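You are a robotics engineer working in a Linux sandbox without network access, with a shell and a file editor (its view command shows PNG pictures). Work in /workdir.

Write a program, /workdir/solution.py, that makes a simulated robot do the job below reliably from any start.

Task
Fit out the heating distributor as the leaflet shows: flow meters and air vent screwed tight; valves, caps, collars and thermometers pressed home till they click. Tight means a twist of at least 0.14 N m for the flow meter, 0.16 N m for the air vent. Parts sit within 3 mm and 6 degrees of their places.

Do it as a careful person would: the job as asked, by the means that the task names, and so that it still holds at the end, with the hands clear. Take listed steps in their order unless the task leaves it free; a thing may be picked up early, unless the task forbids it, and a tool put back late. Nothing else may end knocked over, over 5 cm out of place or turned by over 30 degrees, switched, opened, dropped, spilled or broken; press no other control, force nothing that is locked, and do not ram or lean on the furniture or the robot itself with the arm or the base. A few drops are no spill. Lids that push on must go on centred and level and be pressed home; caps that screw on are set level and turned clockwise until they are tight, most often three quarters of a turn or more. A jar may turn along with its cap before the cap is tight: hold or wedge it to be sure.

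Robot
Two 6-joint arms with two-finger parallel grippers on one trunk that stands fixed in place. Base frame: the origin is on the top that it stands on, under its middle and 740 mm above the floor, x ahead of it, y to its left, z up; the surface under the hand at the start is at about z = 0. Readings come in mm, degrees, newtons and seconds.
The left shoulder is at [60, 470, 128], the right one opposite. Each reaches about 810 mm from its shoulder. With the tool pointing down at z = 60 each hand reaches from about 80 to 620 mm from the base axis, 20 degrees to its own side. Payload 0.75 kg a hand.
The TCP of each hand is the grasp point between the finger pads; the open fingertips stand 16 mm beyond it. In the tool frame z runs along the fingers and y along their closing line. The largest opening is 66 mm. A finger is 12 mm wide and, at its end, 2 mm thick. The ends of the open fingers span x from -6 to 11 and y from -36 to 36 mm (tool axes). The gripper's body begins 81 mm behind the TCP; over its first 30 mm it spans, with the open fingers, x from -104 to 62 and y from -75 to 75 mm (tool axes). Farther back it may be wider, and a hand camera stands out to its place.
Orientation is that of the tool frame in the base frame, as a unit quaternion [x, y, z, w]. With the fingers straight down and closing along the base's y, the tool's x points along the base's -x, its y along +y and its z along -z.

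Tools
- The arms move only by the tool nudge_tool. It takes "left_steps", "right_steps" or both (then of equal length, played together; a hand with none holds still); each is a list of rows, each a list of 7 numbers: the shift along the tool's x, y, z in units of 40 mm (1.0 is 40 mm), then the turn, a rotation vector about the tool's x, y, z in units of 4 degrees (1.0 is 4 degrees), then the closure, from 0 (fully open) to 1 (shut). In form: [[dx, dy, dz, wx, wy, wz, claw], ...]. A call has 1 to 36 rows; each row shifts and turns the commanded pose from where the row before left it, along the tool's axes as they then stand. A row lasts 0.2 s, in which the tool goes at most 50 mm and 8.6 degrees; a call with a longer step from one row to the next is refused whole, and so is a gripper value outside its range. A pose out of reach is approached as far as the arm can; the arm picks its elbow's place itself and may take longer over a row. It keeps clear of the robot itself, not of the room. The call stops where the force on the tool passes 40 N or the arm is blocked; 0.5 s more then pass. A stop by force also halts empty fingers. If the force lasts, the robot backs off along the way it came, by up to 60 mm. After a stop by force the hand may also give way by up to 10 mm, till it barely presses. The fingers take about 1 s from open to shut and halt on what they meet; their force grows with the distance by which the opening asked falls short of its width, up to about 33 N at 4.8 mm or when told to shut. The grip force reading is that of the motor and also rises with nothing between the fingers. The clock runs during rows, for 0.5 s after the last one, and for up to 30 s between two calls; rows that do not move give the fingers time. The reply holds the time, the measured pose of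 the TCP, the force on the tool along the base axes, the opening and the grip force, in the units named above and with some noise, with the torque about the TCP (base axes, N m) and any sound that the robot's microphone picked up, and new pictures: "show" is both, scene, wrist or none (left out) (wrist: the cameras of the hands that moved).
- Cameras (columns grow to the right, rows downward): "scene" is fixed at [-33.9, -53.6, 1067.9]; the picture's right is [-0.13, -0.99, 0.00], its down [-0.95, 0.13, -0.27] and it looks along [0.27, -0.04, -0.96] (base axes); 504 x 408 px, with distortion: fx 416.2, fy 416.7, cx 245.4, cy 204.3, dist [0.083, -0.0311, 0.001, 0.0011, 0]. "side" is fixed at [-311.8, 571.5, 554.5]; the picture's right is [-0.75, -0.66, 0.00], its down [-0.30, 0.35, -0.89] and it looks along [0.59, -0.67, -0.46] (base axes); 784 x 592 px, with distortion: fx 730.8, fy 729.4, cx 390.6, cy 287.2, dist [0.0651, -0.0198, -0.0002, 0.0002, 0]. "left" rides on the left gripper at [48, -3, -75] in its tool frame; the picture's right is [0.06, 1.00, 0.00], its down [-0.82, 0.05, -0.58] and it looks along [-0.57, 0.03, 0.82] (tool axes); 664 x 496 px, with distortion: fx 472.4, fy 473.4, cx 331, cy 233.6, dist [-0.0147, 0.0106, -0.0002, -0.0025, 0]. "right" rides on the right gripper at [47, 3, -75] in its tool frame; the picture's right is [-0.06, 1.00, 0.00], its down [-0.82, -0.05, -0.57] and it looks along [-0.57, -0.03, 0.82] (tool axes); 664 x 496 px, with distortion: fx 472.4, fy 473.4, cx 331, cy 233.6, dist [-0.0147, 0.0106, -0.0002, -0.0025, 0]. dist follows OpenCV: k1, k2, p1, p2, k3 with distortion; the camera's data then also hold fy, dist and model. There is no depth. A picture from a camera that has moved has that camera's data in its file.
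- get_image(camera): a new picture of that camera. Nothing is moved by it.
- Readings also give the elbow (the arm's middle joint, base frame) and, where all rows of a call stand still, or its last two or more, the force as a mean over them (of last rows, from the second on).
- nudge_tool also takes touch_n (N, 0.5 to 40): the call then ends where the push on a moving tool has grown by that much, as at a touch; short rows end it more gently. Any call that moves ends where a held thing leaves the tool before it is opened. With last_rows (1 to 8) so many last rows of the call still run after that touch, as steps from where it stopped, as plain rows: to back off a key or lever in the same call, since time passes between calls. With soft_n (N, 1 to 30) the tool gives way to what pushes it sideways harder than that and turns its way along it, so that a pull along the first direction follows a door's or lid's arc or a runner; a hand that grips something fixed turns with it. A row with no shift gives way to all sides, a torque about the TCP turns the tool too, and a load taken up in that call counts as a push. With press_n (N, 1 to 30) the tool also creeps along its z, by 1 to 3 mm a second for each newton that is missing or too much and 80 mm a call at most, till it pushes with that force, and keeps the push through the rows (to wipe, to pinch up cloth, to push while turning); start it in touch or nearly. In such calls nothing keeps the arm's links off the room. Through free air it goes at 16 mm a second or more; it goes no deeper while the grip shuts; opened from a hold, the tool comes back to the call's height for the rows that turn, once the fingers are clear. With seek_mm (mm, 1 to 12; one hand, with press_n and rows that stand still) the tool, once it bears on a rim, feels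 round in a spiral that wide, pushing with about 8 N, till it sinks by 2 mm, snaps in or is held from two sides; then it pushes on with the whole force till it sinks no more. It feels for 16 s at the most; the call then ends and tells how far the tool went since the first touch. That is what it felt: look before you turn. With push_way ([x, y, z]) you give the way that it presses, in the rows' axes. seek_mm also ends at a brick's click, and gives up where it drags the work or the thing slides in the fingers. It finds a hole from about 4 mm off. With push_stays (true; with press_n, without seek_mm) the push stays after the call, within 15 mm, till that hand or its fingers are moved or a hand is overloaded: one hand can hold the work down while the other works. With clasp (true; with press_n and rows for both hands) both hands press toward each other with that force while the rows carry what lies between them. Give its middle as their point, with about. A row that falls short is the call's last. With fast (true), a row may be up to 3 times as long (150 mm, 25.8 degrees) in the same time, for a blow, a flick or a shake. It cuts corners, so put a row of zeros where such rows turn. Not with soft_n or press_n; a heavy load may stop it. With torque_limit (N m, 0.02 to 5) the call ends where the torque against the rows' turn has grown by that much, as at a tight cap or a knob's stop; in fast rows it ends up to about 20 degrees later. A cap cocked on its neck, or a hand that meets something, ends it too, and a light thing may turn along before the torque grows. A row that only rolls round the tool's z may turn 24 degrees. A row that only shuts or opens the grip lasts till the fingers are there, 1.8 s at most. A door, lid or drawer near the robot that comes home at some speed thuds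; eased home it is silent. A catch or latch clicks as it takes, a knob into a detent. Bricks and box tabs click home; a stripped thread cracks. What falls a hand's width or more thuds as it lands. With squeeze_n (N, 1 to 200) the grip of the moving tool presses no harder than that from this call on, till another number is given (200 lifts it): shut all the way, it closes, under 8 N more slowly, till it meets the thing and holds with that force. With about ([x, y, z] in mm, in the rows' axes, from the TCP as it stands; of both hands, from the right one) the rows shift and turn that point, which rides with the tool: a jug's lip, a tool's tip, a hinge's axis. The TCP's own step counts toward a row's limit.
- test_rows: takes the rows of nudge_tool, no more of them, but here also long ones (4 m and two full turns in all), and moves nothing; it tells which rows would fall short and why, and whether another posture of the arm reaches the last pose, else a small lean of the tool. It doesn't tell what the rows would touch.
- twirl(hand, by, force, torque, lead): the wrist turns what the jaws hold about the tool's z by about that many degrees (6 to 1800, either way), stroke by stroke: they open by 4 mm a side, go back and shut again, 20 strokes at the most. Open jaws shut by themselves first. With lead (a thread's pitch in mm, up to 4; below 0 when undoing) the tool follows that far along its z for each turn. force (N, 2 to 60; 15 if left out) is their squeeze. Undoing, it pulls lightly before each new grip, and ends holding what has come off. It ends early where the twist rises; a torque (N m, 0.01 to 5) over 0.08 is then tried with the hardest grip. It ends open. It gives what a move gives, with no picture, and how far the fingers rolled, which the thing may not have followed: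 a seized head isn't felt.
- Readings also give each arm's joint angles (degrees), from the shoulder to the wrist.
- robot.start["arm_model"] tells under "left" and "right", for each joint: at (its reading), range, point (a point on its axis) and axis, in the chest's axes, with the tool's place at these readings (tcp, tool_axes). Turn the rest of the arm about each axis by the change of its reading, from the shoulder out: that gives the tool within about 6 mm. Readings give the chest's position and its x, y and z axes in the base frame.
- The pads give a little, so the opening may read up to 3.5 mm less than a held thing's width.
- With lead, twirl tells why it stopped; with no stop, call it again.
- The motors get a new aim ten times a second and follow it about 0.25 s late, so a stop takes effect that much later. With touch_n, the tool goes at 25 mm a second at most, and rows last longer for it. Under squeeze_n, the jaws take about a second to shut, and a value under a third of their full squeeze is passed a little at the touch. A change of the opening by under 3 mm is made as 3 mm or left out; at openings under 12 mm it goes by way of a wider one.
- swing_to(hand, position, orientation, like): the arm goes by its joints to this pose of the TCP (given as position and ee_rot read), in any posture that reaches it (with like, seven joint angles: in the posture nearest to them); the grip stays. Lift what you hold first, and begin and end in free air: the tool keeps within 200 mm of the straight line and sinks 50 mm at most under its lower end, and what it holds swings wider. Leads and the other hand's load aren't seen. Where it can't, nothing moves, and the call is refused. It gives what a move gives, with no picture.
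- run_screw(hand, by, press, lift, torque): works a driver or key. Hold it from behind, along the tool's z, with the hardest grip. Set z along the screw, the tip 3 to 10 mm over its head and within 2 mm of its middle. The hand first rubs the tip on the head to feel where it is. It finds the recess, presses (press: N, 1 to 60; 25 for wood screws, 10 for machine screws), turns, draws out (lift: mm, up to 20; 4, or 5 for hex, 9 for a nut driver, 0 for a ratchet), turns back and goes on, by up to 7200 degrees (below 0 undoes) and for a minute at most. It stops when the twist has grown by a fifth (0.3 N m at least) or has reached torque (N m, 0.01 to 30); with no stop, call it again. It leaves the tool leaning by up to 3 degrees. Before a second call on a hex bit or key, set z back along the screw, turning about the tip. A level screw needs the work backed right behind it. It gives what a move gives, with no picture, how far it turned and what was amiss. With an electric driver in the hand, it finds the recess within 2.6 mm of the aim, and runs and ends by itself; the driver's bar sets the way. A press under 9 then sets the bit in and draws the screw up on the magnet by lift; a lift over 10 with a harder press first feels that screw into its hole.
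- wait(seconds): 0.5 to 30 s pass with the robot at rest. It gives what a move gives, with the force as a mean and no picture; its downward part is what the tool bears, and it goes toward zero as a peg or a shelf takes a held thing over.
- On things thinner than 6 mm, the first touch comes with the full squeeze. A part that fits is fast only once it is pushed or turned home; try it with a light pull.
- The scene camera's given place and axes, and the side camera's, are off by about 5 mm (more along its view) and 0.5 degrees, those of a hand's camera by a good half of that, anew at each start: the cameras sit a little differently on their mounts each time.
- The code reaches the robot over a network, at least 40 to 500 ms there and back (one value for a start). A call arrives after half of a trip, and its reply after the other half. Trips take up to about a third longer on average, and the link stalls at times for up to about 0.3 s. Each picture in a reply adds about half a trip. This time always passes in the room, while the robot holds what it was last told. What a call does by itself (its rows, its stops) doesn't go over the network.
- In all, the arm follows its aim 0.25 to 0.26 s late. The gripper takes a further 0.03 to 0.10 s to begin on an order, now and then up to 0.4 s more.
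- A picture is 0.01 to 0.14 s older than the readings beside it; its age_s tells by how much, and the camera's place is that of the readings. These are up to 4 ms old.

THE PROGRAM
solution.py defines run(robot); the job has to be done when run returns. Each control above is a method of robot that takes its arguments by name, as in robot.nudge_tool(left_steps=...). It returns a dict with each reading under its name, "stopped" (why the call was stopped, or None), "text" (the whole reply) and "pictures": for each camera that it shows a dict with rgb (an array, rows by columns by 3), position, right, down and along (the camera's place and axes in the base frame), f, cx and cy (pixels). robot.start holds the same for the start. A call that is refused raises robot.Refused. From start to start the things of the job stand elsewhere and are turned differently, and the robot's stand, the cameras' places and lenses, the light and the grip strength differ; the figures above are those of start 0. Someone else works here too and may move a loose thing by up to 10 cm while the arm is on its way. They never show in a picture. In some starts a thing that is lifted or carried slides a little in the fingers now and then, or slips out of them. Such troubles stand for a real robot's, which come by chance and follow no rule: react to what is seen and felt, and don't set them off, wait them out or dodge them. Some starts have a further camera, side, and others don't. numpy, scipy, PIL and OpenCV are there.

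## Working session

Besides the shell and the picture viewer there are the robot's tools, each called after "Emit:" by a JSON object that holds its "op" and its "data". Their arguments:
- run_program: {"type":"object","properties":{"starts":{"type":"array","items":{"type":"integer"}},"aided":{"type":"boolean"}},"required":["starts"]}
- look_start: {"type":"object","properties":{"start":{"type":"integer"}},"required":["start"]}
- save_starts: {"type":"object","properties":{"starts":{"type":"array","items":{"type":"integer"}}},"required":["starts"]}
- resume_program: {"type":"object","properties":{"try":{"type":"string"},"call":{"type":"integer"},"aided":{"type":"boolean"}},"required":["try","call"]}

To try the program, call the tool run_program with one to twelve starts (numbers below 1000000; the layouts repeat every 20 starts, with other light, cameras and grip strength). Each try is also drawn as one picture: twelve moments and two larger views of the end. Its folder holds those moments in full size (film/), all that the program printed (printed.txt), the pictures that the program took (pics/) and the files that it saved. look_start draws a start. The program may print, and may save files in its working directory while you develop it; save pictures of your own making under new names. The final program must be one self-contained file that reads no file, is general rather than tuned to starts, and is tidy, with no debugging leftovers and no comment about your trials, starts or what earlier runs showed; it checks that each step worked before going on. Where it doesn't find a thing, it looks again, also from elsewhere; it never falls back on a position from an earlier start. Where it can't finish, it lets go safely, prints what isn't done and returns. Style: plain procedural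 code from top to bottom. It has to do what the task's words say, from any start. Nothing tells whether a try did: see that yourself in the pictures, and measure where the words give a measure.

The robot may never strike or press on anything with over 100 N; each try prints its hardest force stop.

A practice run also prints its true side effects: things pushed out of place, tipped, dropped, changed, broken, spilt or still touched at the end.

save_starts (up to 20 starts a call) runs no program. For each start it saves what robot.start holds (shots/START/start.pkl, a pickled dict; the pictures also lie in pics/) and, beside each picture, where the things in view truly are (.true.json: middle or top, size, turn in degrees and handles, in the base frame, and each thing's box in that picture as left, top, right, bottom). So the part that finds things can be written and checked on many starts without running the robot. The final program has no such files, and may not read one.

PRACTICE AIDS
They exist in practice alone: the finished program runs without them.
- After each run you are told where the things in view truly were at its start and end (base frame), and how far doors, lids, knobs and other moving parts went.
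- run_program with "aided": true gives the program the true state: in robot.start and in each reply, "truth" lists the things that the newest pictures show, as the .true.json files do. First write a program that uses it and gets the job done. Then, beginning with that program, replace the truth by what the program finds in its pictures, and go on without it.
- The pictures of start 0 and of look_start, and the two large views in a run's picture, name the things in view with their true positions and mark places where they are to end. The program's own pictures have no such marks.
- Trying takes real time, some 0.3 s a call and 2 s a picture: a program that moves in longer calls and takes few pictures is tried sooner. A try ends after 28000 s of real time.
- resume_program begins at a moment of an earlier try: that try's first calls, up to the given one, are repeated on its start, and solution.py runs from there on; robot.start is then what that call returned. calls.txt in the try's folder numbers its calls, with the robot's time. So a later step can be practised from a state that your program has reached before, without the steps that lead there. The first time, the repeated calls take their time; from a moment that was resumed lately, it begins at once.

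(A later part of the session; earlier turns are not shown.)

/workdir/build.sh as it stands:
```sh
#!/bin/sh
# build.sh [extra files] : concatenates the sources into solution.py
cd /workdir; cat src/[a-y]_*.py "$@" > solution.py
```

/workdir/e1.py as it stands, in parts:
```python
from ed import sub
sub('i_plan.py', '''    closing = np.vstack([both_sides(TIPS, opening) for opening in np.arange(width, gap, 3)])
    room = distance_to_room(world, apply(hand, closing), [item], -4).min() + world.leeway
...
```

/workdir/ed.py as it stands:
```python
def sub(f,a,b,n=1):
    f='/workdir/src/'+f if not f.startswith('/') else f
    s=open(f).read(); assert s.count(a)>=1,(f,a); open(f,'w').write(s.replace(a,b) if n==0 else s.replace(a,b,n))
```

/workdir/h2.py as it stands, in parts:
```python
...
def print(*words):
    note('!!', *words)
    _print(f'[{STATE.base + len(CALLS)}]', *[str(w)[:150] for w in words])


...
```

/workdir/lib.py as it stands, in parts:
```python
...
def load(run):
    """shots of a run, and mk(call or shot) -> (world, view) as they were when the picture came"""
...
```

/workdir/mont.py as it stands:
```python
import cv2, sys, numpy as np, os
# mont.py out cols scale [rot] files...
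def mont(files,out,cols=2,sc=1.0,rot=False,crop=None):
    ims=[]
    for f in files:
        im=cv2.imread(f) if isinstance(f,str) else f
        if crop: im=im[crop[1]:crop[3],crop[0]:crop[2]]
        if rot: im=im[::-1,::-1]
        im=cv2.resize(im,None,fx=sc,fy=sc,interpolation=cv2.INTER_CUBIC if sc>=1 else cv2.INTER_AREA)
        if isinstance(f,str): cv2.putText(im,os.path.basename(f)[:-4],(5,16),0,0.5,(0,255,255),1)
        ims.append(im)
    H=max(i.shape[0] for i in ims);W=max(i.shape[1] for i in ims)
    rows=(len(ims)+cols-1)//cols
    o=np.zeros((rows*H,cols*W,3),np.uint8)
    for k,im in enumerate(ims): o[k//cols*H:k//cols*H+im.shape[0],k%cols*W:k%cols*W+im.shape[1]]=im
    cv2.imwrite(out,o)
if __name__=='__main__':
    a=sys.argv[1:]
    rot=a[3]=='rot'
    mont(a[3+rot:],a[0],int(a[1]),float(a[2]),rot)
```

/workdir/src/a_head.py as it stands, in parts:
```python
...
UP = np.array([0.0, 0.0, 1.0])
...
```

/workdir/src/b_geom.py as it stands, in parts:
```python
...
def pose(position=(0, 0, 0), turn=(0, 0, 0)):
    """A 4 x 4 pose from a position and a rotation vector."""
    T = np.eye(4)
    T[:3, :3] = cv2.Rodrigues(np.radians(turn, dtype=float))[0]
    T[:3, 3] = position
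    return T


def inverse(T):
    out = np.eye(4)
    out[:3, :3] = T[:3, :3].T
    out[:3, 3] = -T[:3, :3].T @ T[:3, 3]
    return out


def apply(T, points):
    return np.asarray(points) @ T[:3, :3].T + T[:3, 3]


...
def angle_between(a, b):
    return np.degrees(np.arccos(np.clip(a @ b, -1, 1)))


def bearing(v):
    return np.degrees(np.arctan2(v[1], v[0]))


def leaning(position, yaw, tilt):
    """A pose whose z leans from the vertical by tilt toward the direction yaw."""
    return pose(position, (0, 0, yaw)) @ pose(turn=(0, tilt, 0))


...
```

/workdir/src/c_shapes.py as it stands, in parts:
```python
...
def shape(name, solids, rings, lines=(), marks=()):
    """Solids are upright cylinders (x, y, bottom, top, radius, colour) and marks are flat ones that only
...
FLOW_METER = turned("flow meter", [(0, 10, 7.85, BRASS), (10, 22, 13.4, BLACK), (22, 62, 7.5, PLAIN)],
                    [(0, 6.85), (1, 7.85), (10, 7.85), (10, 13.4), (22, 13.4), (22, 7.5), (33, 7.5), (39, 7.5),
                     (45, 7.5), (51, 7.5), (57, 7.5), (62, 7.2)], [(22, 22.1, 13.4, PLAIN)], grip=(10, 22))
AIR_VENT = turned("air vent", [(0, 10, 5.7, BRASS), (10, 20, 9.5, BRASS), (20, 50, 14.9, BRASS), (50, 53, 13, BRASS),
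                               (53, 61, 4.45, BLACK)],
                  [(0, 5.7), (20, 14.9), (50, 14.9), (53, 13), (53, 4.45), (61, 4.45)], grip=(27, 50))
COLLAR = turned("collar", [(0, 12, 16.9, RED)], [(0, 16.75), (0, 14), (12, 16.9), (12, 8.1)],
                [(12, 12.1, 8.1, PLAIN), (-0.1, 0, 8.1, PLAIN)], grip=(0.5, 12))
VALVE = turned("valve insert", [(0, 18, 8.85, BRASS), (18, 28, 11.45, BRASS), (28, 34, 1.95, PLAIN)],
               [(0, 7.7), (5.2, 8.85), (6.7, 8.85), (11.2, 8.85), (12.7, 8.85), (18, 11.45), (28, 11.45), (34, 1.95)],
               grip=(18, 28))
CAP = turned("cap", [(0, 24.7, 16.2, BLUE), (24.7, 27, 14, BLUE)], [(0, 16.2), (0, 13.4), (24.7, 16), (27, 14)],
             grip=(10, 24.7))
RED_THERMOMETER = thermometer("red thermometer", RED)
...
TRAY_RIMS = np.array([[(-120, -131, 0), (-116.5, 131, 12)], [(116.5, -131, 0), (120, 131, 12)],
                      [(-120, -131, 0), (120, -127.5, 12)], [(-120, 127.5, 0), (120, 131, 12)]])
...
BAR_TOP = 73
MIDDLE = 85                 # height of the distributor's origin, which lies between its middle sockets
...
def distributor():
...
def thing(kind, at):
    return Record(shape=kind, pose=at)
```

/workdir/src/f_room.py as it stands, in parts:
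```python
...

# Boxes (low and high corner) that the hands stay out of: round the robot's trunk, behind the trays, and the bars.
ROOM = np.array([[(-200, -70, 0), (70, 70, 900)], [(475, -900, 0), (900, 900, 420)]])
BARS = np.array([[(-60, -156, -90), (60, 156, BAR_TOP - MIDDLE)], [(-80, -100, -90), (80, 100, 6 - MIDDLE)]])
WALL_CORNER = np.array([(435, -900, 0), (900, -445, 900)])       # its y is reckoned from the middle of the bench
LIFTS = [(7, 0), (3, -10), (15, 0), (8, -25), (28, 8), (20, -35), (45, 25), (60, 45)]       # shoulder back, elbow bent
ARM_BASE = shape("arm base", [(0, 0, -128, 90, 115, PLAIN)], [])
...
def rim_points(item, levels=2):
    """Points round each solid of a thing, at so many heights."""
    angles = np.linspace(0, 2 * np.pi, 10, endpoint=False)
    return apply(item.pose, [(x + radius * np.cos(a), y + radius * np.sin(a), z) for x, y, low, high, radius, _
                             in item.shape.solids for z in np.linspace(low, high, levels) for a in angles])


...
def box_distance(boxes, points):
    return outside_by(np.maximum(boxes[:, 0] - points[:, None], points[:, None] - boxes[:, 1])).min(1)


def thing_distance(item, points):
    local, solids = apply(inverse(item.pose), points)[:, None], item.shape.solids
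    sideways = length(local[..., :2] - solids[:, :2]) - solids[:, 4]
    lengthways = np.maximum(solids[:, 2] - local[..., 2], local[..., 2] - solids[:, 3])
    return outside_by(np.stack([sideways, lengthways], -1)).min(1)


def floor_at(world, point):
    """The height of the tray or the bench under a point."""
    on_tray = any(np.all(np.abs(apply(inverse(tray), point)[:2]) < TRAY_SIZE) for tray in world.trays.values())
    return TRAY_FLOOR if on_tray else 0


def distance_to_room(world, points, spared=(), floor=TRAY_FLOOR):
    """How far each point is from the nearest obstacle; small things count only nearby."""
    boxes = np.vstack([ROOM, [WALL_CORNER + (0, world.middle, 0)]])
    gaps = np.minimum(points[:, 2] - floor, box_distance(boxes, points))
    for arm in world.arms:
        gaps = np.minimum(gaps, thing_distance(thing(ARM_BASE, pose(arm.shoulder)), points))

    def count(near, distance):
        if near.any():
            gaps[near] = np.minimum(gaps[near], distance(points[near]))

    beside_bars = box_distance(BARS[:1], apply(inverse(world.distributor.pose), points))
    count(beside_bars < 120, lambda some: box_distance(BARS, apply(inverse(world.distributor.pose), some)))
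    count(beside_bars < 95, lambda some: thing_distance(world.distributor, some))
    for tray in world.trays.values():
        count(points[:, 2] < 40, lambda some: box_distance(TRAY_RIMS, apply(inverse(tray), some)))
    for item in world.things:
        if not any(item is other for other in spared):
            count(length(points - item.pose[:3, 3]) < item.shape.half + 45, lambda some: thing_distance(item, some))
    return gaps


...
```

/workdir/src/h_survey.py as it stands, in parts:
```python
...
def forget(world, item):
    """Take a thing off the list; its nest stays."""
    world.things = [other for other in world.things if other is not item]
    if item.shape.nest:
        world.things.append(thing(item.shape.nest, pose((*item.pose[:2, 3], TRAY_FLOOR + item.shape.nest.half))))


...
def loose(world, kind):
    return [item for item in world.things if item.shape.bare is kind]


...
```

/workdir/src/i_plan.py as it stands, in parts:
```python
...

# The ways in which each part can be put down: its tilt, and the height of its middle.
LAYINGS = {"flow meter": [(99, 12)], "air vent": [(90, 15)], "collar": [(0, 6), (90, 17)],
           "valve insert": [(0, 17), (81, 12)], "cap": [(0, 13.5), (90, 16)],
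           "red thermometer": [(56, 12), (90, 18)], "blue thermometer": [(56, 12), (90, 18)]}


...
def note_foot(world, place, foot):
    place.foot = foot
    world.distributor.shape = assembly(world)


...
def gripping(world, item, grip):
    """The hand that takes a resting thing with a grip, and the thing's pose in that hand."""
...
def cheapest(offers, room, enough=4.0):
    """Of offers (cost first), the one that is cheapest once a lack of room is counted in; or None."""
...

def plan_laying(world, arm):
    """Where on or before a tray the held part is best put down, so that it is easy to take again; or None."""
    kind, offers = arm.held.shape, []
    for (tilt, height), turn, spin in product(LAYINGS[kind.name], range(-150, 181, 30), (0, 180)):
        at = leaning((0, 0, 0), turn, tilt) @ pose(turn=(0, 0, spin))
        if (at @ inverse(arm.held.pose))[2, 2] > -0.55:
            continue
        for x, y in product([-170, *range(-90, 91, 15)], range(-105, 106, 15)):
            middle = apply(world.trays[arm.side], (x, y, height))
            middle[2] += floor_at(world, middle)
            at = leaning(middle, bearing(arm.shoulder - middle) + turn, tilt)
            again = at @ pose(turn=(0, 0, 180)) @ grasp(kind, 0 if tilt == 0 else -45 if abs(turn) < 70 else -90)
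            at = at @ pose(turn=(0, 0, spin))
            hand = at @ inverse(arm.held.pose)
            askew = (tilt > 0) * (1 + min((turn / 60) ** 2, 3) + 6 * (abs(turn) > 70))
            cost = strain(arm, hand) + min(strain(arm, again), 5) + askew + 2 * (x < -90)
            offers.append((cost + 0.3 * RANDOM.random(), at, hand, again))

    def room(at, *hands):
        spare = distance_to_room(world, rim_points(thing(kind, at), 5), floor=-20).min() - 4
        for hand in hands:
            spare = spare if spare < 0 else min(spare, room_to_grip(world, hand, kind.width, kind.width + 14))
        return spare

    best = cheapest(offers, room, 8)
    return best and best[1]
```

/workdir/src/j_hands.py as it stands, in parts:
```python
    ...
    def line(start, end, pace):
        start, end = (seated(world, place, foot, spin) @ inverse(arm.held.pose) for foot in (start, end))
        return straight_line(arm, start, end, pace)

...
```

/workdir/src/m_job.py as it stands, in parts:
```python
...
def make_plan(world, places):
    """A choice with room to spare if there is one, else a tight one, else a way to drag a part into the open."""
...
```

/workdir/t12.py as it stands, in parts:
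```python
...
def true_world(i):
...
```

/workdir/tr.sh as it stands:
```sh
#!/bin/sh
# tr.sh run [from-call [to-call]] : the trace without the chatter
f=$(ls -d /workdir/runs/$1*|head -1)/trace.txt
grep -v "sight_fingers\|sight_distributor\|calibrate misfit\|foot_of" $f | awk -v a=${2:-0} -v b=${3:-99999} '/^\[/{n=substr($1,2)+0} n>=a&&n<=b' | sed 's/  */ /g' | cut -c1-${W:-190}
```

View /workdir/v/a.png

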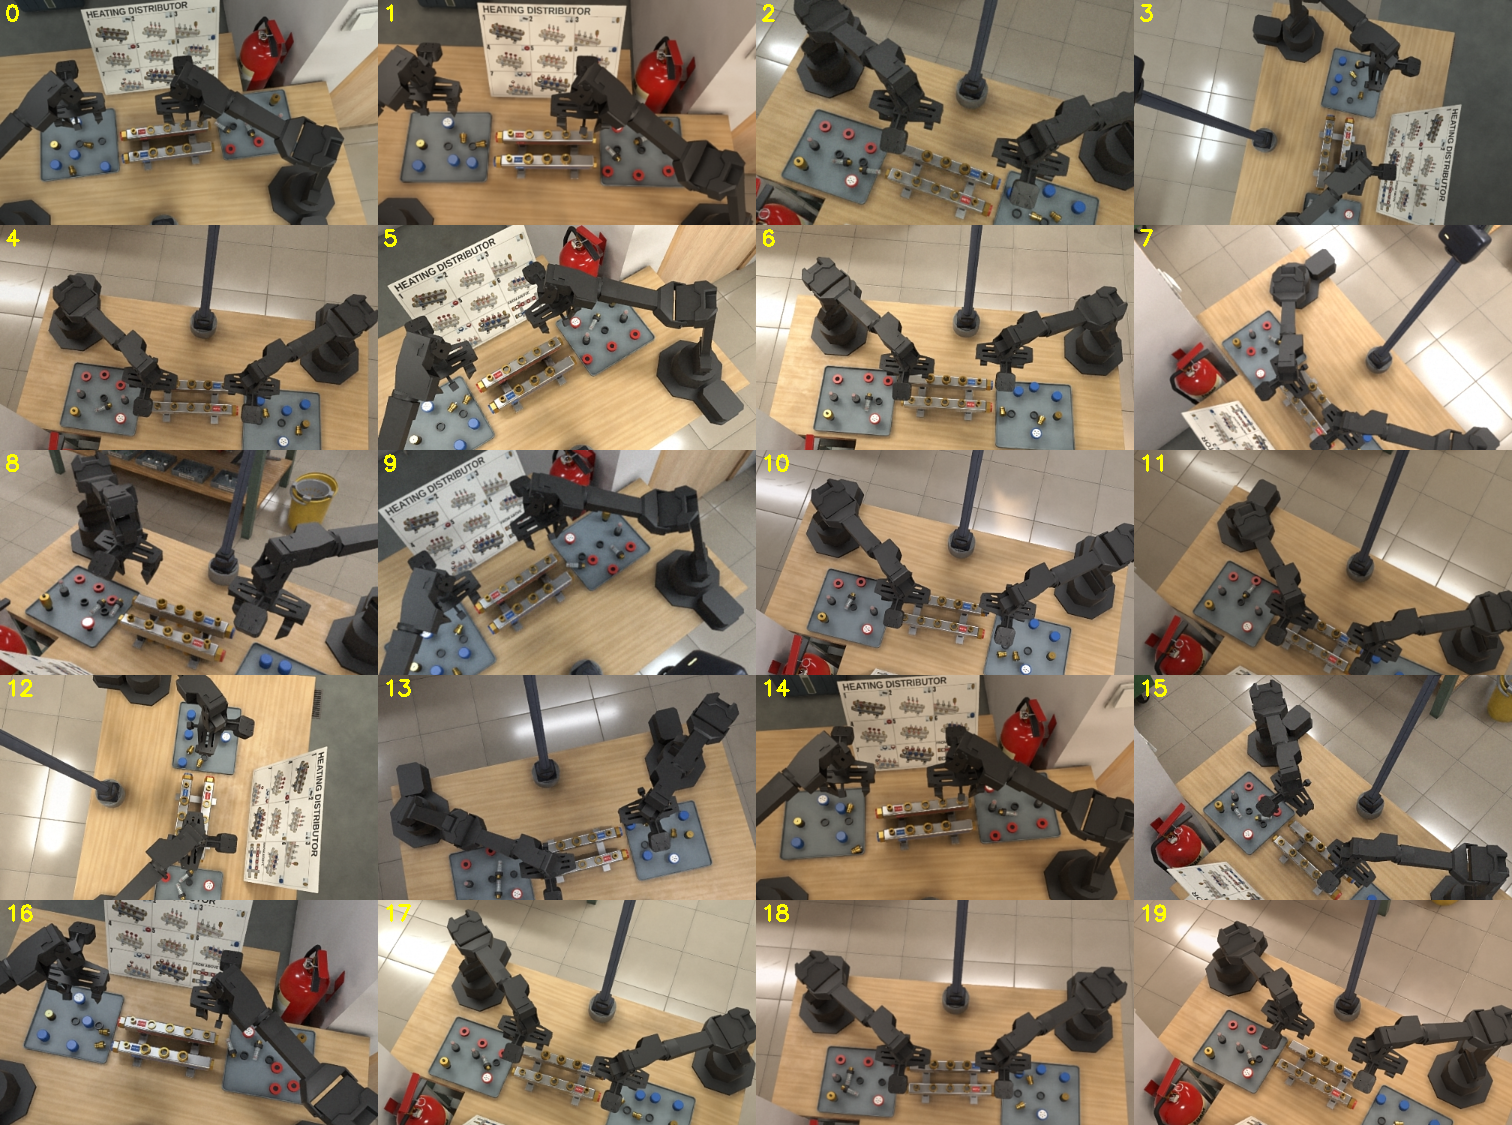

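```bash
cd /workdir; cat > t44.py <<'EOF'
import cv2,glob,json,numpy as np,pickle,sys
def rect(s,cam='scene',z=0):
    st=pickle.load(open(f'shots/{s}/start.pkl','rb'));p=st['pictures'][cam]
    R=np.array([p['right'],p['down'],p['along']]);t=np.array(p['position'])
    K=np.array([[p['f'],0,p['cx']],[0,p.get('fy',p['f']),p['cy']],[0,0,1]]);d=np.array(p.get('dist',[0]*5),float)
    xs=np.arange(750,250,-1.0);ys=np.arange(700,-700,-1.0)
    X,Y=np.meshgrid(xs,ys,indexing='ij');P=np.stack([X,Y,X*0+z],-1).reshape(-1,3)
    uv=cv2.projectPoints((P-t)@R.T,np.zeros(3),np.zeros(3),K,d)[0].reshape(len(xs),len(ys),2).astype(np.float32)
    im=cv2.remap(np.array(p['rgb'])[...,::-1].copy(),uv[...,0],uv[...,1],cv2.INTER_CUBIC)
    for x in range(300,750,50):
        cv2.line(im,(0,750-x),(1400,750-x),(255,255,0),1);cv2.putText(im,str(x),(2,748-x),0,0.45,(0,255,255),1)
    for y in range(-600,700,100):
        cv2.line(im,(700-y,0),(700-y,500),(255,255,0),1);cv2.putText(im,str(y),(702-y,495),0,0.45,(0,255,255),1)
    tr=json.load(open(glob.glob(f'shots/{s}/pics/*scene.true.json')[0]));tr=tr if isinstance(tr,list) else tr['things']
    cv2.putText(im,f"{s} {tr[0]['centre']}",(60,20),0,0.6,(0,0,255),2)
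    return im[:400]
cv2.imwrite('v/a.png',np.vstack([rect(int(s)) for s in sys.argv[1:]]))
EOF
python t44.py 0 12 16
```

```text
(no output)
```

View /workdir/v/a.png

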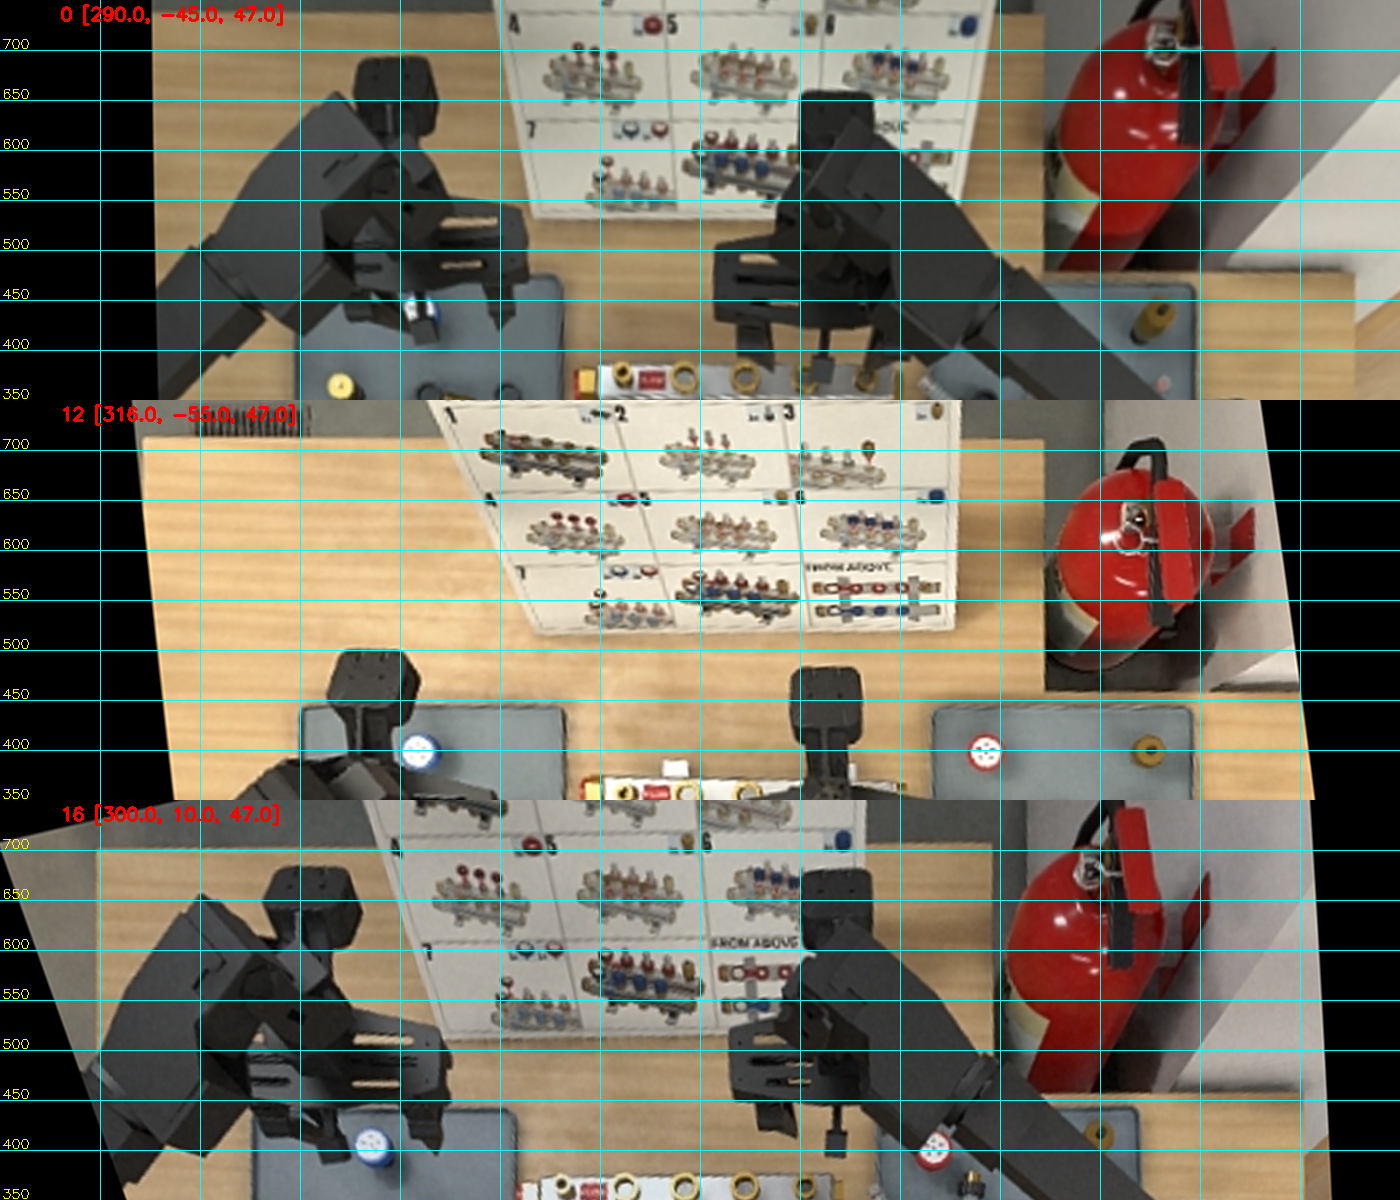

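```bash
cd /workdir; cat > t45.py <<'EOF'
import cv2,glob,json,numpy as np,pickle,sys
from scipy.optimize import least_squares
for s in range(20):
    st=pickle.load(open(f'shots/{s}/start.pkl','rb'));p=st['pictures']['scene']
    R=np.array([p['right'],p['down'],p['along']]);t=np.array(p['position'])
    K=np.array([[p['f'],0,p['cx']],[0,p.get('fy',p['f']),p['cy']],[0,0,1]]);d=np.array(p.get('dist',[0]*5),float)
    tr=json.load(open(glob.glob(f'shots/{s}/pics/*scene.true.json')[0]));tr=tr if isinstance(tr,list) else tr['things']
    mid=round(tr[0]['centre'][1]/50)*50
    rgb=np.array(p['rgb']).astype(np.float32);g=cv2.GaussianBlur(rgb,(0,0),0.8)
    pr=lambda P:cv2.projectPoints((P-t)@R.T,np.zeros(3),np.zeros(3),K,d)[0].reshape(-1,2).astype(np.float32)
    def samp(P):
        uv=pr(P);ok=(uv[:,0]>1)&(uv[:,0]<rgb.shape[1]-2)&(uv[:,1]>1)&(uv[:,1]<rgb.shape[0]-2)
        return cv2.remap(g[...,2],uv[None,:,0],uv[None,:,1],cv2.INTER_LINEAR)[0],ok
    def score(x,y,lean,yaw,W=424,H=300):
        u=np.array([-np.sin(np.radians(yaw)),np.cos(np.radians(yaw)),0]);n=np.array([u[1],-u[0],0]);v=n*np.sin(np.radians(lean))+np.array([0,0,np.cos(np.radians(lean))])
        a=np.linspace(0.03,0.97,40)[:,None];o=np.array([x,y,2.])
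        def ring(e): return np.vstack([o+(a-0.5)*W*u-e*v,o+(a-0.5)*W*u+(H+e)*v,o+(W/2+e)*u+a*H*v,o-(W/2+e)*u+a*H*v])
        i,k1=samp(ring(-3));w,k2=samp(ring(4));return (np.clip(i-w,-20,50)*k1*k2).sum()/160
    best=max(((score(x,y,l,0),x,y,l,0) for x in range(490,560,5) for y in range(mid-80,mid+81,5) for l in range(10,46,3)))
    for it in range(2):
        _,x0,y0,l0,w0=best
        best=max((score(x0+a,y0+b,l0+c,w0+e),x0+a,y0+b,l0+c,w0+e) for a in range(-6,7,2) for b in range(-6,7,2) for c in range(-3,4) for e in (-2,-1,0,1,2))
    print(s,'mid',mid,'dist',tr[0]['centre'][:2],'score %.0f x %d dy %d lean %d yaw %d'%(best[0],best[1],best[2]-mid,best[3],best[4]),flush=True)
EOF
time python t45.py
```

```text
0 mid -50 dist [290.0, -45.0] score 39 x 532 dy 5 lean 29 yaw 0
1 mid 50 dist [309.0, 40.0] score 40 x 518 dy -18 lean 31 yaw -1
2 mid 0 dist [316.0, 10.0] score 26 x 510 dy -7 lean 31 yaw 0
3 mid 0 dist [301.0, -5.0] score 42 x 512 dy -5 lean 31 yaw 0
4 mid 0 dist [298.0, 0.0] score 32 x 516 dy 6 lean 31 yaw 2
5 mid 0 dist [320.0, 0.0] score 28 x 517 dy 4 lean 30 yaw 0
6 mid -50 dist [293.0, -49.0] score 41 x 498 dy 3 lean 31 yaw 1
7 mid 0 dist [320.0, 0.0] score 48 x 527 dy -2 lean 31 yaw 1
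8 mid 0 dist [300.0, -2.0] score 29 x 508 dy -5 lean 31 yaw 0
9 mid 0 dist [320.0, 0.0] score 27 x 518 dy 1 lean 30 yaw 1
10 mid 0 dist [292.0, -3.0] score 31 x 515 dy 24 lean 31 yaw -2
11 mid 0 dist [320.0, 0.0] score 24 x 512 dy 8 lean 36 yaw 1
12 mid -50 dist [316.0, -55.0] score 41 x 517 dy 5 lean 31 yaw 0
13 mid 50 dist [315.0, 55.0] score 31 x 527 dy -7 lean 31 yaw 1
14 mid 0 dist [294.0, -9.0] score 24 x 535 dy -5 lean 31 yaw 0
15 mid 0 dist [306.0, 4.0] score 32 x 525 dy -27 lean 31 yaw 0
16 mid 0 dist [300.0, 10.0] score 17 x 552 dy 57 lean 23 yaw -1
17 mid -50 dist [306.0, -56.0] score 40 x 535 dy -18 lean 30 yaw 0
18 mid 0 dist [309.0, 7.0] score 33 x 525 dy 33 lean 31 yaw 1
19 mid 50 dist [290.0, 42.0] score 31 x 507 dy 57 lean 31 yaw -1
real	0m54.194s
user	0m54.192s
sys	0m0.076s
```

```bash
cd /workdir; W=200 ./tr.sh 026_start53 245 300 | grep -vE "swaying|foot_of|push|relax|sight_|refit dist" | head -50; W=200 ./tr.sh 026_start55 358 362 | head; cat t12.py | head -50
```

```text
[246 1504s] refit valve insert [269.2 104.9 91.3 -58.7 2.2] q 0.63 c 0.64 true valve i [274.0, 104.0, 90.0] 3
[246 1504s] is_down valve insert True foot [-0.1 0.6 74.3] rest 74 q [-60.0 19.0 94.0 -0.0 52.0 -1.0] true valve i [274.0, 104.0, 90.0] 3
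[249 1510s] ## mark 249 valve insert
[250 1512s] refit valve insert [269.2 104.8 91.2 167.9 0.4] q 0.58 c 0.94 true valve i [274.0, 104.0, 90.0] 0
[252 1518s] come_down left q [-60.0 21.0 88.0 -0.0 60.0 0.0]
[256 1525s] * snap 
[258 1528s] ## mark 258 valve insert
[258 1528s] choose None
[258 1528s] choose None
[258 1528s] choose None
[281 1766s] choose None
[281 1766s] choose None
[281 1766s] choose None
[281 1766s] advance raised Setback('no way to take the valve insert')
[281 1766s] !! Setback: no way to take the valve insert
[289 1846s] survey_tray left [326.1 365.3 -0.1]
 blue thermometer n [395.2 365.0 25.5 -144.5 0.5] q0.74 c0.90
 cap [248.9 252.3 18.3 132.4 0.4] q0.54 c0.98
 cap [366.7 282.0 17.5 128.9 0.2] q0.62 c0.97
 cap [256.1 443.4 17.8 177.6 0.5] q0.70 c0.97
 nest [326.4 287.1 7.8 -125.2 0.3] q0.52 c0.83
 nest [326.0 365.2 8.3 2.1 0.2] q0.54 c0.96
 nest [326.6 443.7 7.1 40.0 0.4] q0.00 c0.00
 valve insert [427.8 377.4 20.9 -26.2 141.6] q0.42 c0.69
[289 1846s] ## mark 289 valve insert
[289 1846s] choose None
[289 1846s] choose None
[289 1846s] choose None
[358 1980s] DRAG collar [255.0 -397.2 11.1 -174.8 0.8] true locking [259.0, -394.0, 10.0] 0 ('right', array([0.8, 0.6, 0.0]))
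[361 1994s] * None stopped in row 10 (right hand): the force on the tool passed its limit at 40 N (the readings are from after the stop); the command
[361 1994s] !! drag setback the arm was stopped: stopped in row 10 (right hand): the force on the tool passed its limit at 40 N (the readings are from after the stop); the commanded pose is now the me
[361 1994s] relax from [260.7 -395.0 7.9] F [0.9, 0.6, 2.3]
# offline planner test on the 20 layouts
from lib import *
NAMES={'flow meter':FLOW_METER,'air vent':AIR_VENT,'locking collar':COLLAR,'valve insert':VALVE,'valve cap':CAP,'red thermometer':RED_THERMOMETER,'blue thermometer':BLUE_THERMOMETER}
def true_world(i):
    start=pickle.load(open(f'shots/{i}/start.pkl','rb'));w=make_world(Record(start=start));T=truth(i)
    d=next(t for t in T if t['name'].startswith('heating'))
    w.distributor.pose=pose((*d['centre'][:2],MIDDLE),(0,0,d['yaw']+90))
    for side,nm,off in(('left','blue thermometer',(70,0)),('right','red thermometer',(70,78))):
        t=next((t for t in T if t['name']==nm),None)
        if t is None:
            t=next((t for t in T if t['name']=='air vent'),None) if side=='right' else None;off=(70,-78)
        w.trays[side]=pose((*t['centre'][:2],0),(0,0,t['yaw']+90))@pose((-off[0],-off[1],0)) if t else pose((332,d['centre'][1]+(315 if side=='left' else -315),0))
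    w.middle=(w.trays['left'][1,3]+w.trays['right'][1,3])/2
    for t in T:
        if t['name'] in NAMES:
            k=NAMES[t['name']]
            if t['tilt']<10: k=next((r[0] for r in RESTS if r[0].bare is k and r[0].nest),k)
            w.things.append(thing(k,leaning(t['centre'],t['yaw']+180,t['tilt'])))
    for side,n in(('left',VALVE_NEST),('right',METER_NEST)):
        for y in(0,78,-78):
            p=apply(w.trays[side],(0,y,TRAY_FLOOR+n.half))
            if not any(it.shape.nest and length(it.pose[:2,3]-p[:2])<8 for it in w.things): w.things.append(thing(n,pose(p)))
    return w
def shuffle(w,rng):
    for it in w.things:
        if not stands(it):
            p=it.pose[:3,3].copy();tilt=angle_between(it.pose[:3,2],UP)
            for k in range(200):
                it.pose=leaning(p+np.r_[rng.normal(size=2)*k/20,0],rng.uniform(0,360),tilt)
                pts=np.vstack([rim_points(it),apply(it.pose,[(7.5*np.cos(a),7.5*np.sin(a),z) for a in range(6) for z in np.arange(-it.shape.half,it.shape.half-6,4)])])
                if distance_to_room(w,pts,[it],-20).min()>(-2 if tilt==87 else -.3): break
if __name__=='__main__':
  for i in map(int,sys.argv[1:]):
    w=true_world(i%20);shuffle(w,np.random.default_rng(i));t0=time.time();out=[]
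    for step in w.steps:
        while any(p.foot is None for p in step):
            empty=[p for p in step if p.foot is None];items=loose(w,step[0].shape)
            if not items: out.append('missing '+step[0].shape.name);break
            plan=choose(w,empty)
            if plan is None: out.append(f'STUCK {step[0].shape.name} {[axis(it.pose).round() for it in items]}');break
            g=plan.grip;kind=plan.item.shape.bare;in_hand=gripping(w,plan.item,g)[1]
            forget(w,plan.item)
            if plan.place:
                note_foot(w,plan.place,plan.place.home)
                if not stands(plan.item) or plan.cost>4: out.append(f'{kind.name[:5]}{"" if stands(plan.item) else "/L"} {plan.cost:.1f} {plan.arm.side[0]} {g.lean}')
            else:
                plan.arm.held=thing(kind,in_hand);at=plan_laying(w,plan.arm);plan.arm.held=None
                out.append(f'RELAY {kind.name[:5]} {plan.cost:.1f} {g.lean} st {g.station} lift {g.lift} gap {g.gap-g.width:.0f} {"NOWHERE" if at is None else ""}')
                if at is None: break
                w.things.append(thing(kind,at))
```

```bash
cd /workdir; nproc; free -g | head -2; cat lib.py | head -30; cat > t46.py <<'EOF'
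# planner stress: a part of a kind lands at a random place in a random rest
from t12 import *
from multiprocessing import Pool
CASES={'v81':(3,VALVE,81,12),'v150':(3,VALVE,150,16),'v0':(3,VALVE,0,17),'f99':(0,FLOW_METER,99,12),'f87':(0,FLOW_METER,87,15),'a':(1,AIR_VENT,90,15)}
def landing(w,rng,kind,tilt,height,zone):
    tray=w.trays[kind.tray];s=1 if kind.tray=='left' else -1
    for t in loose(w,kind): forget(w,t)
    for k in range(1000):
        if zone=='tray': p=apply(tray,(rng.uniform(-112,112),rng.uniform(-122,122),0))
        elif zone=='far': p=apply(tray,(rng.uniform(70,112),rng.uniform(-122,122),0))
        elif zone=='behind': p=np.array([rng.uniform(370,505),w.middle+s*rng.uniform(-60,280),0])
        else: p=np.array([rng.uniform(130,240),w.middle+s*rng.uniform(-60,400),0])
        if zone in('behind','near') and floor_at(w,p): continue
        p[2]=floor_at(w,p)+height
        it=thing(kind,leaning(p,rng.uniform(0,360),tilt));P=rim_points(it,6)
        g=min([thing_distance(o,P).min() for o in w.things]+[box_distance(TRAY_RIMS,apply(inverse(t),P)).min() for t in w.trays.values()]+[box_distance(BARS,apply(inverse(w.distributor.pose),P)).min()]+[thing_distance(thing(ARM_BASE,pose(a.shoulder)),P).min() for a in w.arms]+[518-P[:,0].max()])
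        if g>0.3: break
    w.things.append(it);return it
def one(args):
    name,zone,i=args;si,kind,tilt,height=CASES[name]
    rng=np.random.default_rng(i+1000*si+tilt);w=true_world(i%20);t0=time.process_time()
    for st in w.steps[:si]:
        for t in loose(w,st[0].shape): forget(w,t)
        for p in st: note_foot(w,p,p.home)
    places=list(w.steps[si]);last=places.pop(rng.integers(len(places)))
    for p in places: note_foot(w,p,p.home)
    it=landing(w,rng,kind,tilt,height,zone);out='';w.lay_downs=0
    where=f'{(it.pose[:2,3]-(0,w.middle)).round().astype(int)}{bearing(it.pose[:3,2]):.0f}'
    for n in range(6):
        plan=make_plan(w,[last])
        if not plan: return out+f'STUCK#{i}{where}'
        out+=('L%d'%w.leeway if w.leeway else '');w.leeway=0
        if plan.place: return out+'ok'
        if not plan.grip: out+='D';plan.item.pose=pose(36*plan.way)@plan.item.pose;continue
        out+='r' if plan.item.shape.bare is kind else 'o'
        in_hand=gripping(w,plan.item,plan.grip)[1];forget(w,plan.item);k=plan.item.shape.bare
        plan.arm.held=thing(k,in_hand);at=plan_laying(w,plan.arm);plan.arm.held=None
        if at is None: return out+f'NOWHERE#{i}{where}'
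        tl=angle_between(at[:3,2],UP);t2,h2=min(REST_OF[k.name],key=lambda l:abs(l[0]-tl))
        if abs(t2-tl)>3: out+='~';at=leaning((*at[:2,3],floor_at(w,at[:3,3])+h2),bearing(at[:3,2]),t2)
        w.things.append(thing(k,at));w.lay_downs+=1
    return out+f'LOOP#{i}{where}'
REST_OF = {"flow meter": [(99, 12)], "air vent": [(90, 15)], "collar": [(0, 6), (90, 17)],"valve insert": [(0, 17), (81, 12)], "cap": [(0, 13.5), (90, 16)],"red thermometer": [(56, 12), (90, 18)], "blue thermometer": [(56, 12), (90, 18)]}
if __name__=='__main__':
    N=int(sys.argv[1])
    with Pool(os.cpu_count()) as pool:
        for a in sys.argv[2:]:
            name,zone=a.split(':');t0=time.time()
            res=pool.map(one,[(name,zone,i) for i in range(N)],1)
            print(a,f'bad {sum("#" in r for r in res)}/{N}',' '.join(res),f'{time.time()-t0:.0f}s',flush=True)
EOF
sed -i '1a import os' t46.py; ./build.sh; OMP_NUM_THREADS=1 timeout 560 python t46.py 16 v81:tray v150:tray v81:far
```

```text
2
               total        used        free      shared  buff/cache   available
Mem:               3           0           3           0           0           3
# dev: loads the production sources into this namespace
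import glob,pickle,json,time,sys
for _f in sorted(glob.glob('/workdir/src/[a-y]_*.py')): exec(compile(open(_f).read(),_f,'exec'))
from mont import mont
np.set_printoptions(suppress=True,linewidth=220,precision=2,formatter={'float':lambda x:f'{x:6.2f}'})
def bgr(pic):
    K=np.array([[pic["f"],0,pic["cx"]],[0,pic.get("fy",pic["f"]),pic["cy"]],[0,0,1]])
    return cv2.undistort(np.ascontiguousarray(pic['rgb'][:,:,::-1]),K,np.array(pic['dist'],float))
def view_bgr(v): return bgr(v.pic)
def draw(v,things,others=[],sc=1,im=None,col=(0,255,0)):
    if im is None: im=cv2.resize(view_bgr(v),None,fx=sc,fy=sc,interpolation=cv2.INTER_CUBIC)
    eye=camera(v)
    if things:
        for u in project(v,eye,np.vstack([visible_edges(v,eye,t,others+[o for o in things if o is not t])[0] for t in things])): cv2.circle(im,tuple((((u+.5)*sc-.5)*16).astype(int)),12,col,-1,cv2.LINE_AA,4)
    return im
def colour_bgr(v):
    return np.clip(100+np.moveaxis(v.colours,0,2)@(np.array([[100]*3,[0,220,255],[0,0,255],[255,0,0],[0,0,0],[255,255,255]])-100),0,255).astype(np.uint8)
def truth(i):
    T={}
    for f in glob.glob(f'/workdir/shots/{i%20}/pics/*.true.json'):
        for t in json.load(open(f))['things']: T[(t['name'],tuple(t['centre']))]=t
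    return list(T.values())
def relink(world):
    kinds = [r[0] for r in RESTS] + [r[0].bare for r in RESTS] + [METER_NEST, VENT_NEST, VALVE_NEST, STEM_NEST]
    def same(s):
        return min((k for k in kinds if k.name == s.name and (k.nest is None) == (s.nest is None)), key=lambda k: abs(k.half - s.half) + abs(k.solids[0, 4] - s.solids[0, 4]))
    for t in world.things + [a.held for a in world.arms if a.held]:
        t.shape = same(t.shape)
    fresh = leaflet()
    for new, old in zip(sum(fresh, []), sum(world.steps, [])):
v81:tray bad 1/16 ok rok ok rok rok rok STUCK#6[422 307]-79 rok L4ok rok ok ok rok L2rok oL2ok rok 23s
v150:tray bad 4/16 rok rNOWHERE#1[236 345]22 rok rok rok rok L4rok DL2rNOWHERE#7[366 324]27 DDSTUCK#8[423 235]9 rok rok Drok rok orNOWHERE#13[259 235]-70 rok rok 39s
v81:far bad 1/16 rok ok ok DSTUCK#3[439 365]64 ok ok rok rok ok ok rok rok rok ok L4rok ok 23s
```

```bash
cd /workdir; cat > /tmp/e.py <<'EOF'
from ed import sub
sub('f_room.py','''# Boxes (low and high corner) that the hands stay out of: round the robot's trunk, behind the trays, and the bars.
ROOM = np.array([[(-200, -70, 0), (70, 70, 900)], [(475, -900, 0), (900, 900, 420)]])
BARS = np.array([[(-60, -156, -90), (60, 156, BAR_TOP - MIDDLE)], [(-80, -100, -90), (80, 100, 6 - MIDDLE)]])
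WALL_CORNER = np.array([(435, -900, 0), (900, -445, 900)])       # its y is reckoned from the middle of the bench
''','''# Boxes (low and high corner) that the hands stay out of. The y of the leaning leaflet, the extinguisher
# and the wall is reckoned from the middle of the bench.
TRUNK = np.array([[(-200, -70, 0), (70, 70, 900)]])
BARS = np.array([[(-60, -156, -90), (60, 156, BAR_TOP - MIDDLE)], [(-80, -100, -90), (80, 100, 6 - MIDDLE)]])
FURNITURE = np.array([*([(495 + 0.6 * z, -290, z), (900, 290, top)] for z, top in ((0, 45), (45, 95), (95, 420))),
                      [(475, -900, 0), (900, -255, 420)], [(435, -900, 0), (900, -445, 900)]])
''')
sub('f_room.py','''    boxes = np.vstack([ROOM, [WALL_CORNER + (0, world.middle, 0)]])
''','''    boxes = np.vstack([TRUNK, FURNITURE + (0, world.middle, 0)])
''')
sub('i_plan.py','''def plan_laying(world, arm):
    """Where on or before a tray the held part is best put down, so that it is easy to take again; or None."""
    kind, offers = arm.held.shape, []
    for (tilt, height), turn, spin in product(LAYINGS[kind.name], range(-150, 181, 30), (0, 180)):
        at = leaning((0, 0, 0), turn, tilt) @ pose(turn=(0, 0, spin))
        if (at @ inverse(arm.held.pose))[2, 2] > -0.55:
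            continue
''','''def plan_laying(world, arm, topple=0):
    """Where on or before a tray the held part is best put down, so that it is easy to take again; or None.
    It is let go at an angle, topple, from the way in which it comes to rest."""
    kind, offers = arm.held.shape, []
    for rest, sense, turn, spin in product(LAYINGS[kind.name], {topple, -topple}, range(-150, 181, 30), (0, 180)):
        tilt = rest + sense
        at = leaning((0, 0, 0), turn, tilt) @ pose(turn=(0, 0, spin))
        if (topple and rest == 0) or (at @ inverse(arm.held.pose))[2, 2] > -0.55:
            continue
        height = -rim_points(thing(kind, at))[:, 2].min()
''')
EOF
PYTHONPATH=. python /tmp/e.py; cat src/b_geom.py | sed -n 1,80p; python - <<'EOF'
from lib import *
for k in (FLOW_METER,AIR_VENT,COLLAR,VALVE,CAP,RED_THERMOMETER):
    for t,h in LAYINGS[k.name]:
        print(k.name,t,h,[round(-rim_points(thing(k,leaning((0,0,0),0,t)@pose(turn=(0,0,s))))[:,2].min(),1) for s in (0,180)])
EOF
```

```text
# ---------------------------------------------------------------- poses

def pose(position=(0, 0, 0), turn=(0, 0, 0)):
    """A 4 x 4 pose from a position and a rotation vector."""
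    T = np.eye(4)
    T[:3, :3] = cv2.Rodrigues(np.radians(turn, dtype=float))[0]
    T[:3, 3] = position
    return T


def inverse(T):
    out = np.eye(4)
    out[:3, :3] = T[:3, :3].T
    out[:3, 3] = -T[:3, :3].T @ T[:3, 3]
    return out


def apply(T, points):
    return np.asarray(points) @ T[:3, :3].T + T[:3, 3]


def raised(T, height):
    return pose((0, 0, height)) @ T


def along(T, distance):
    """The pose T shifted along its own z."""
    return T @ pose((0, 0, distance))


def difference(A, B):
    """The shift and the turn, in the outer frame's axes, that lead from pose A to pose B."""
    return np.r_[B[:3, 3] - A[:3, 3], Rotation.from_matrix(B[:3, :3] @ A[:3, :3].T).as_rotvec(degrees=True)]


def moved(T, by):
    """The pose T shifted by by[:3] and turned about its own origin by by[3:], in the outer frame's axes."""
    out = pose(turn=by[3:]) @ T
    out[:3, 3] = T[:3, 3] + by[:3]
    return out


def length(v):
    return np.linalg.norm(v, axis=-1)


def unit(v):
    return v / np.maximum(length(v), 1e-9)[..., None]


def angle_between(a, b):
    return np.degrees(np.arccos(np.clip(a @ b, -1, 1)))


def bearing(v):
    return np.degrees(np.arctan2(v[1], v[0]))


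def leaning(position, yaw, tilt):
    """A pose whose z leans from the vertical by tilt toward the direction yaw."""
    return pose(position, (0, 0, yaw)) @ pose(turn=(0, tilt, 0))


def hand_pose(position, yaw, tilt=0):
    """Fingers down and the camera looking toward yaw; a positive tilt lowers the camera's side."""
    return leaning(position, yaw, 180 - tilt)


def ramp(value, low, high):
    return np.clip((value - low) / (high - low), 0, 1)
flow meter 99 12 [np.float64(12.3), np.float64(12.3)]
air vent 90 15 [np.float64(14.9), np.float64(14.9)]
collar 0 6 [np.float64(6.0), np.float64(6.0)]
collar 90 17 [np.float64(16.9), np.float64(16.9)]
valve insert 0 17 [np.float64(17.0), np.float64(17.0)]
valve insert 81 12 [np.float64(11.4), np.float64(11.4)]
cap 0 13.5 [np.float64(13.5), np.float64(13.5)]
cap 90 16 [np.float64(16.2), np.float64(16.2)]
red thermometer 56 12 [np.float64(12.3), np.float64(12.3)]
red thermometer 90 18 [np.float64(17.9), np.float64(17.9)]
```

```bash
cd /workdir; cat > /tmp/e.py <<'EOF'
from ed import sub
sub('i_plan.py','''# The ways in which each part can be put down: its tilt, and the height of its middle.
LAYINGS = {"flow meter": [(99, 12)], "air vent": [(90, 15)], "collar": [(0, 6), (90, 17)],
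           "valve insert": [(0, 17), (81, 12)], "cap": [(0, 13.5), (90, 16)],
           "red thermometer": [(56, 12), (90, 18)], "blue thermometer": [(56, 12), (90, 18)]}
''','''# The tilts at which each part can be put down.
LAYINGS = {"flow meter": [99], "air vent": [90], "collar": [0, 90], "valve insert": [0, 81], "cap": [0, 90],
           "red thermometer": [56, 90], "blue thermometer": [56, 90]}
''')
sub('i_plan.py','''    It is let go at an angle, topple, from the way in which it comes to rest."""
    kind, offers = arm.held.shape, []
    for rest, sense, turn, spin in product(LAYINGS[kind.name], {topple, -topple}, range(-150, 181, 30), (0, 180)):
        tilt = rest + sense
        at = leaning((0, 0, 0), turn, tilt) @ pose(turn=(0, 0, spin))
        if (topple and rest == 0) or (at @ inverse(arm.held.pose))[2, 2] > -0.55:
            continue
''','''    If the hand cannot bring it to rest, it is let go at a slant from which it topples."""
    kind, offers = arm.held.shape, []
    tilts = {rest + slant for rest in LAYINGS[kind.name] for slant in (topple, -topple) if rest or not topple}
    for tilt, turn, spin in product(tilts, range(-150, 181, 30), (0, 180)):
        at = leaning((0, 0, 0), turn, tilt) @ pose(turn=(0, 0, spin))
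        if (at @ inverse(arm.held.pose))[2, 2] > -0.55:
            continue
''')
sub('i_plan.py','''    best = cheapest(offers, room, 8)
    return best and best[1]
''','''    best = cheapest(offers, room, 8)
    if best is None and topple < 45:
        return plan_laying(world, arm, topple + 15)
    return best and best[1]
''')
EOF
PYTHONPATH=. python /tmp/e.py; grep -n "ROOM\|WALL_CORNER\|LAYINGS" src/* *.py | grep -v "^solution" | cut -c1-140;  OMP_NUM_THREADS=1 timeout 570 python t46.py 40 v81:tray v150:tray v81:far f99:tray f99:behind v81:behind
```

```text
src/i_plan.py:13:LAYINGS = {"flow meter": [99], "air vent": [90], "collar": [0, 90], "valve insert": [0, 81], "cap": [0, 90],
src/i_plan.py:205:    tilts = {rest + slant for rest in LAYINGS[kind.name] for slant in (topple, -topple) if rest or not topple}
v81:tray bad 0/40 ok rok ok ok rok rok ok rok rok rok ok ok rok ok oL2ok rok ok ok L4rok ok ok ok ok ok ok ok rok rok ook ok ok ok rok ok ok rok rok ok ok ok 26s
v150:tray bad 0/40 rok r~ok rok rok r~ok rok rok L2rok r~ok rok rok rok rok or~ok rok rok r~ok rok rok rok rok r~ok rok rok r~ok r~ok rok rok rok rok rok rok rok rok or~ok rok rok r~ok rok rok 76s
v81:far bad 0/40 rok ok ok ok ok ok rok ok rok ok rok ok rok ok ok ok ok ok rok rok rok ok rok ok ok rok rok ok rok rok ok rok rok rok ok ok ok ok ok ok 26s
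f99:tray bad 0/40 rok rok rok rok rok rok rok rok ok rok ok rok rok rok rok ok rok rok rok L4rok ok ok rok rok rok ok rok ok rok ok rok rok rok ok rok rok rok rok rok rok 49s
f99:behind bad 4/40 rok rok rok rok rok rok ok rok rok rok L2rok rok L2rok rok rok rok rok rok L4rok STUCK#19[497 -34]78 rok rok rok L2rok STUCK#24[495 -34]-65 STUCK#25[ 476 -270]-91 rok rok rok rok STUCK#30[ 490 -204]-75 rok rok rok rok ok rok rok rok rok 68s
v81:behind bad 6/40 ok rok rok L4rok rok STUCK#5[490  25]65 STUCK#6[491 101]-79 L2rok STUCK#8[498 144]-118 ok ok rok L4rok L4rok L2ok rok L4ok Dok STUCK#18[498 206]-147 rok ok rok L4rok STUCK#23[490 225]-118 ok rok rok L4rok L2rok ok ok STUCK#31[482 118]-122 rok L4rok rok rok rok rok L4ok rok 92s
```

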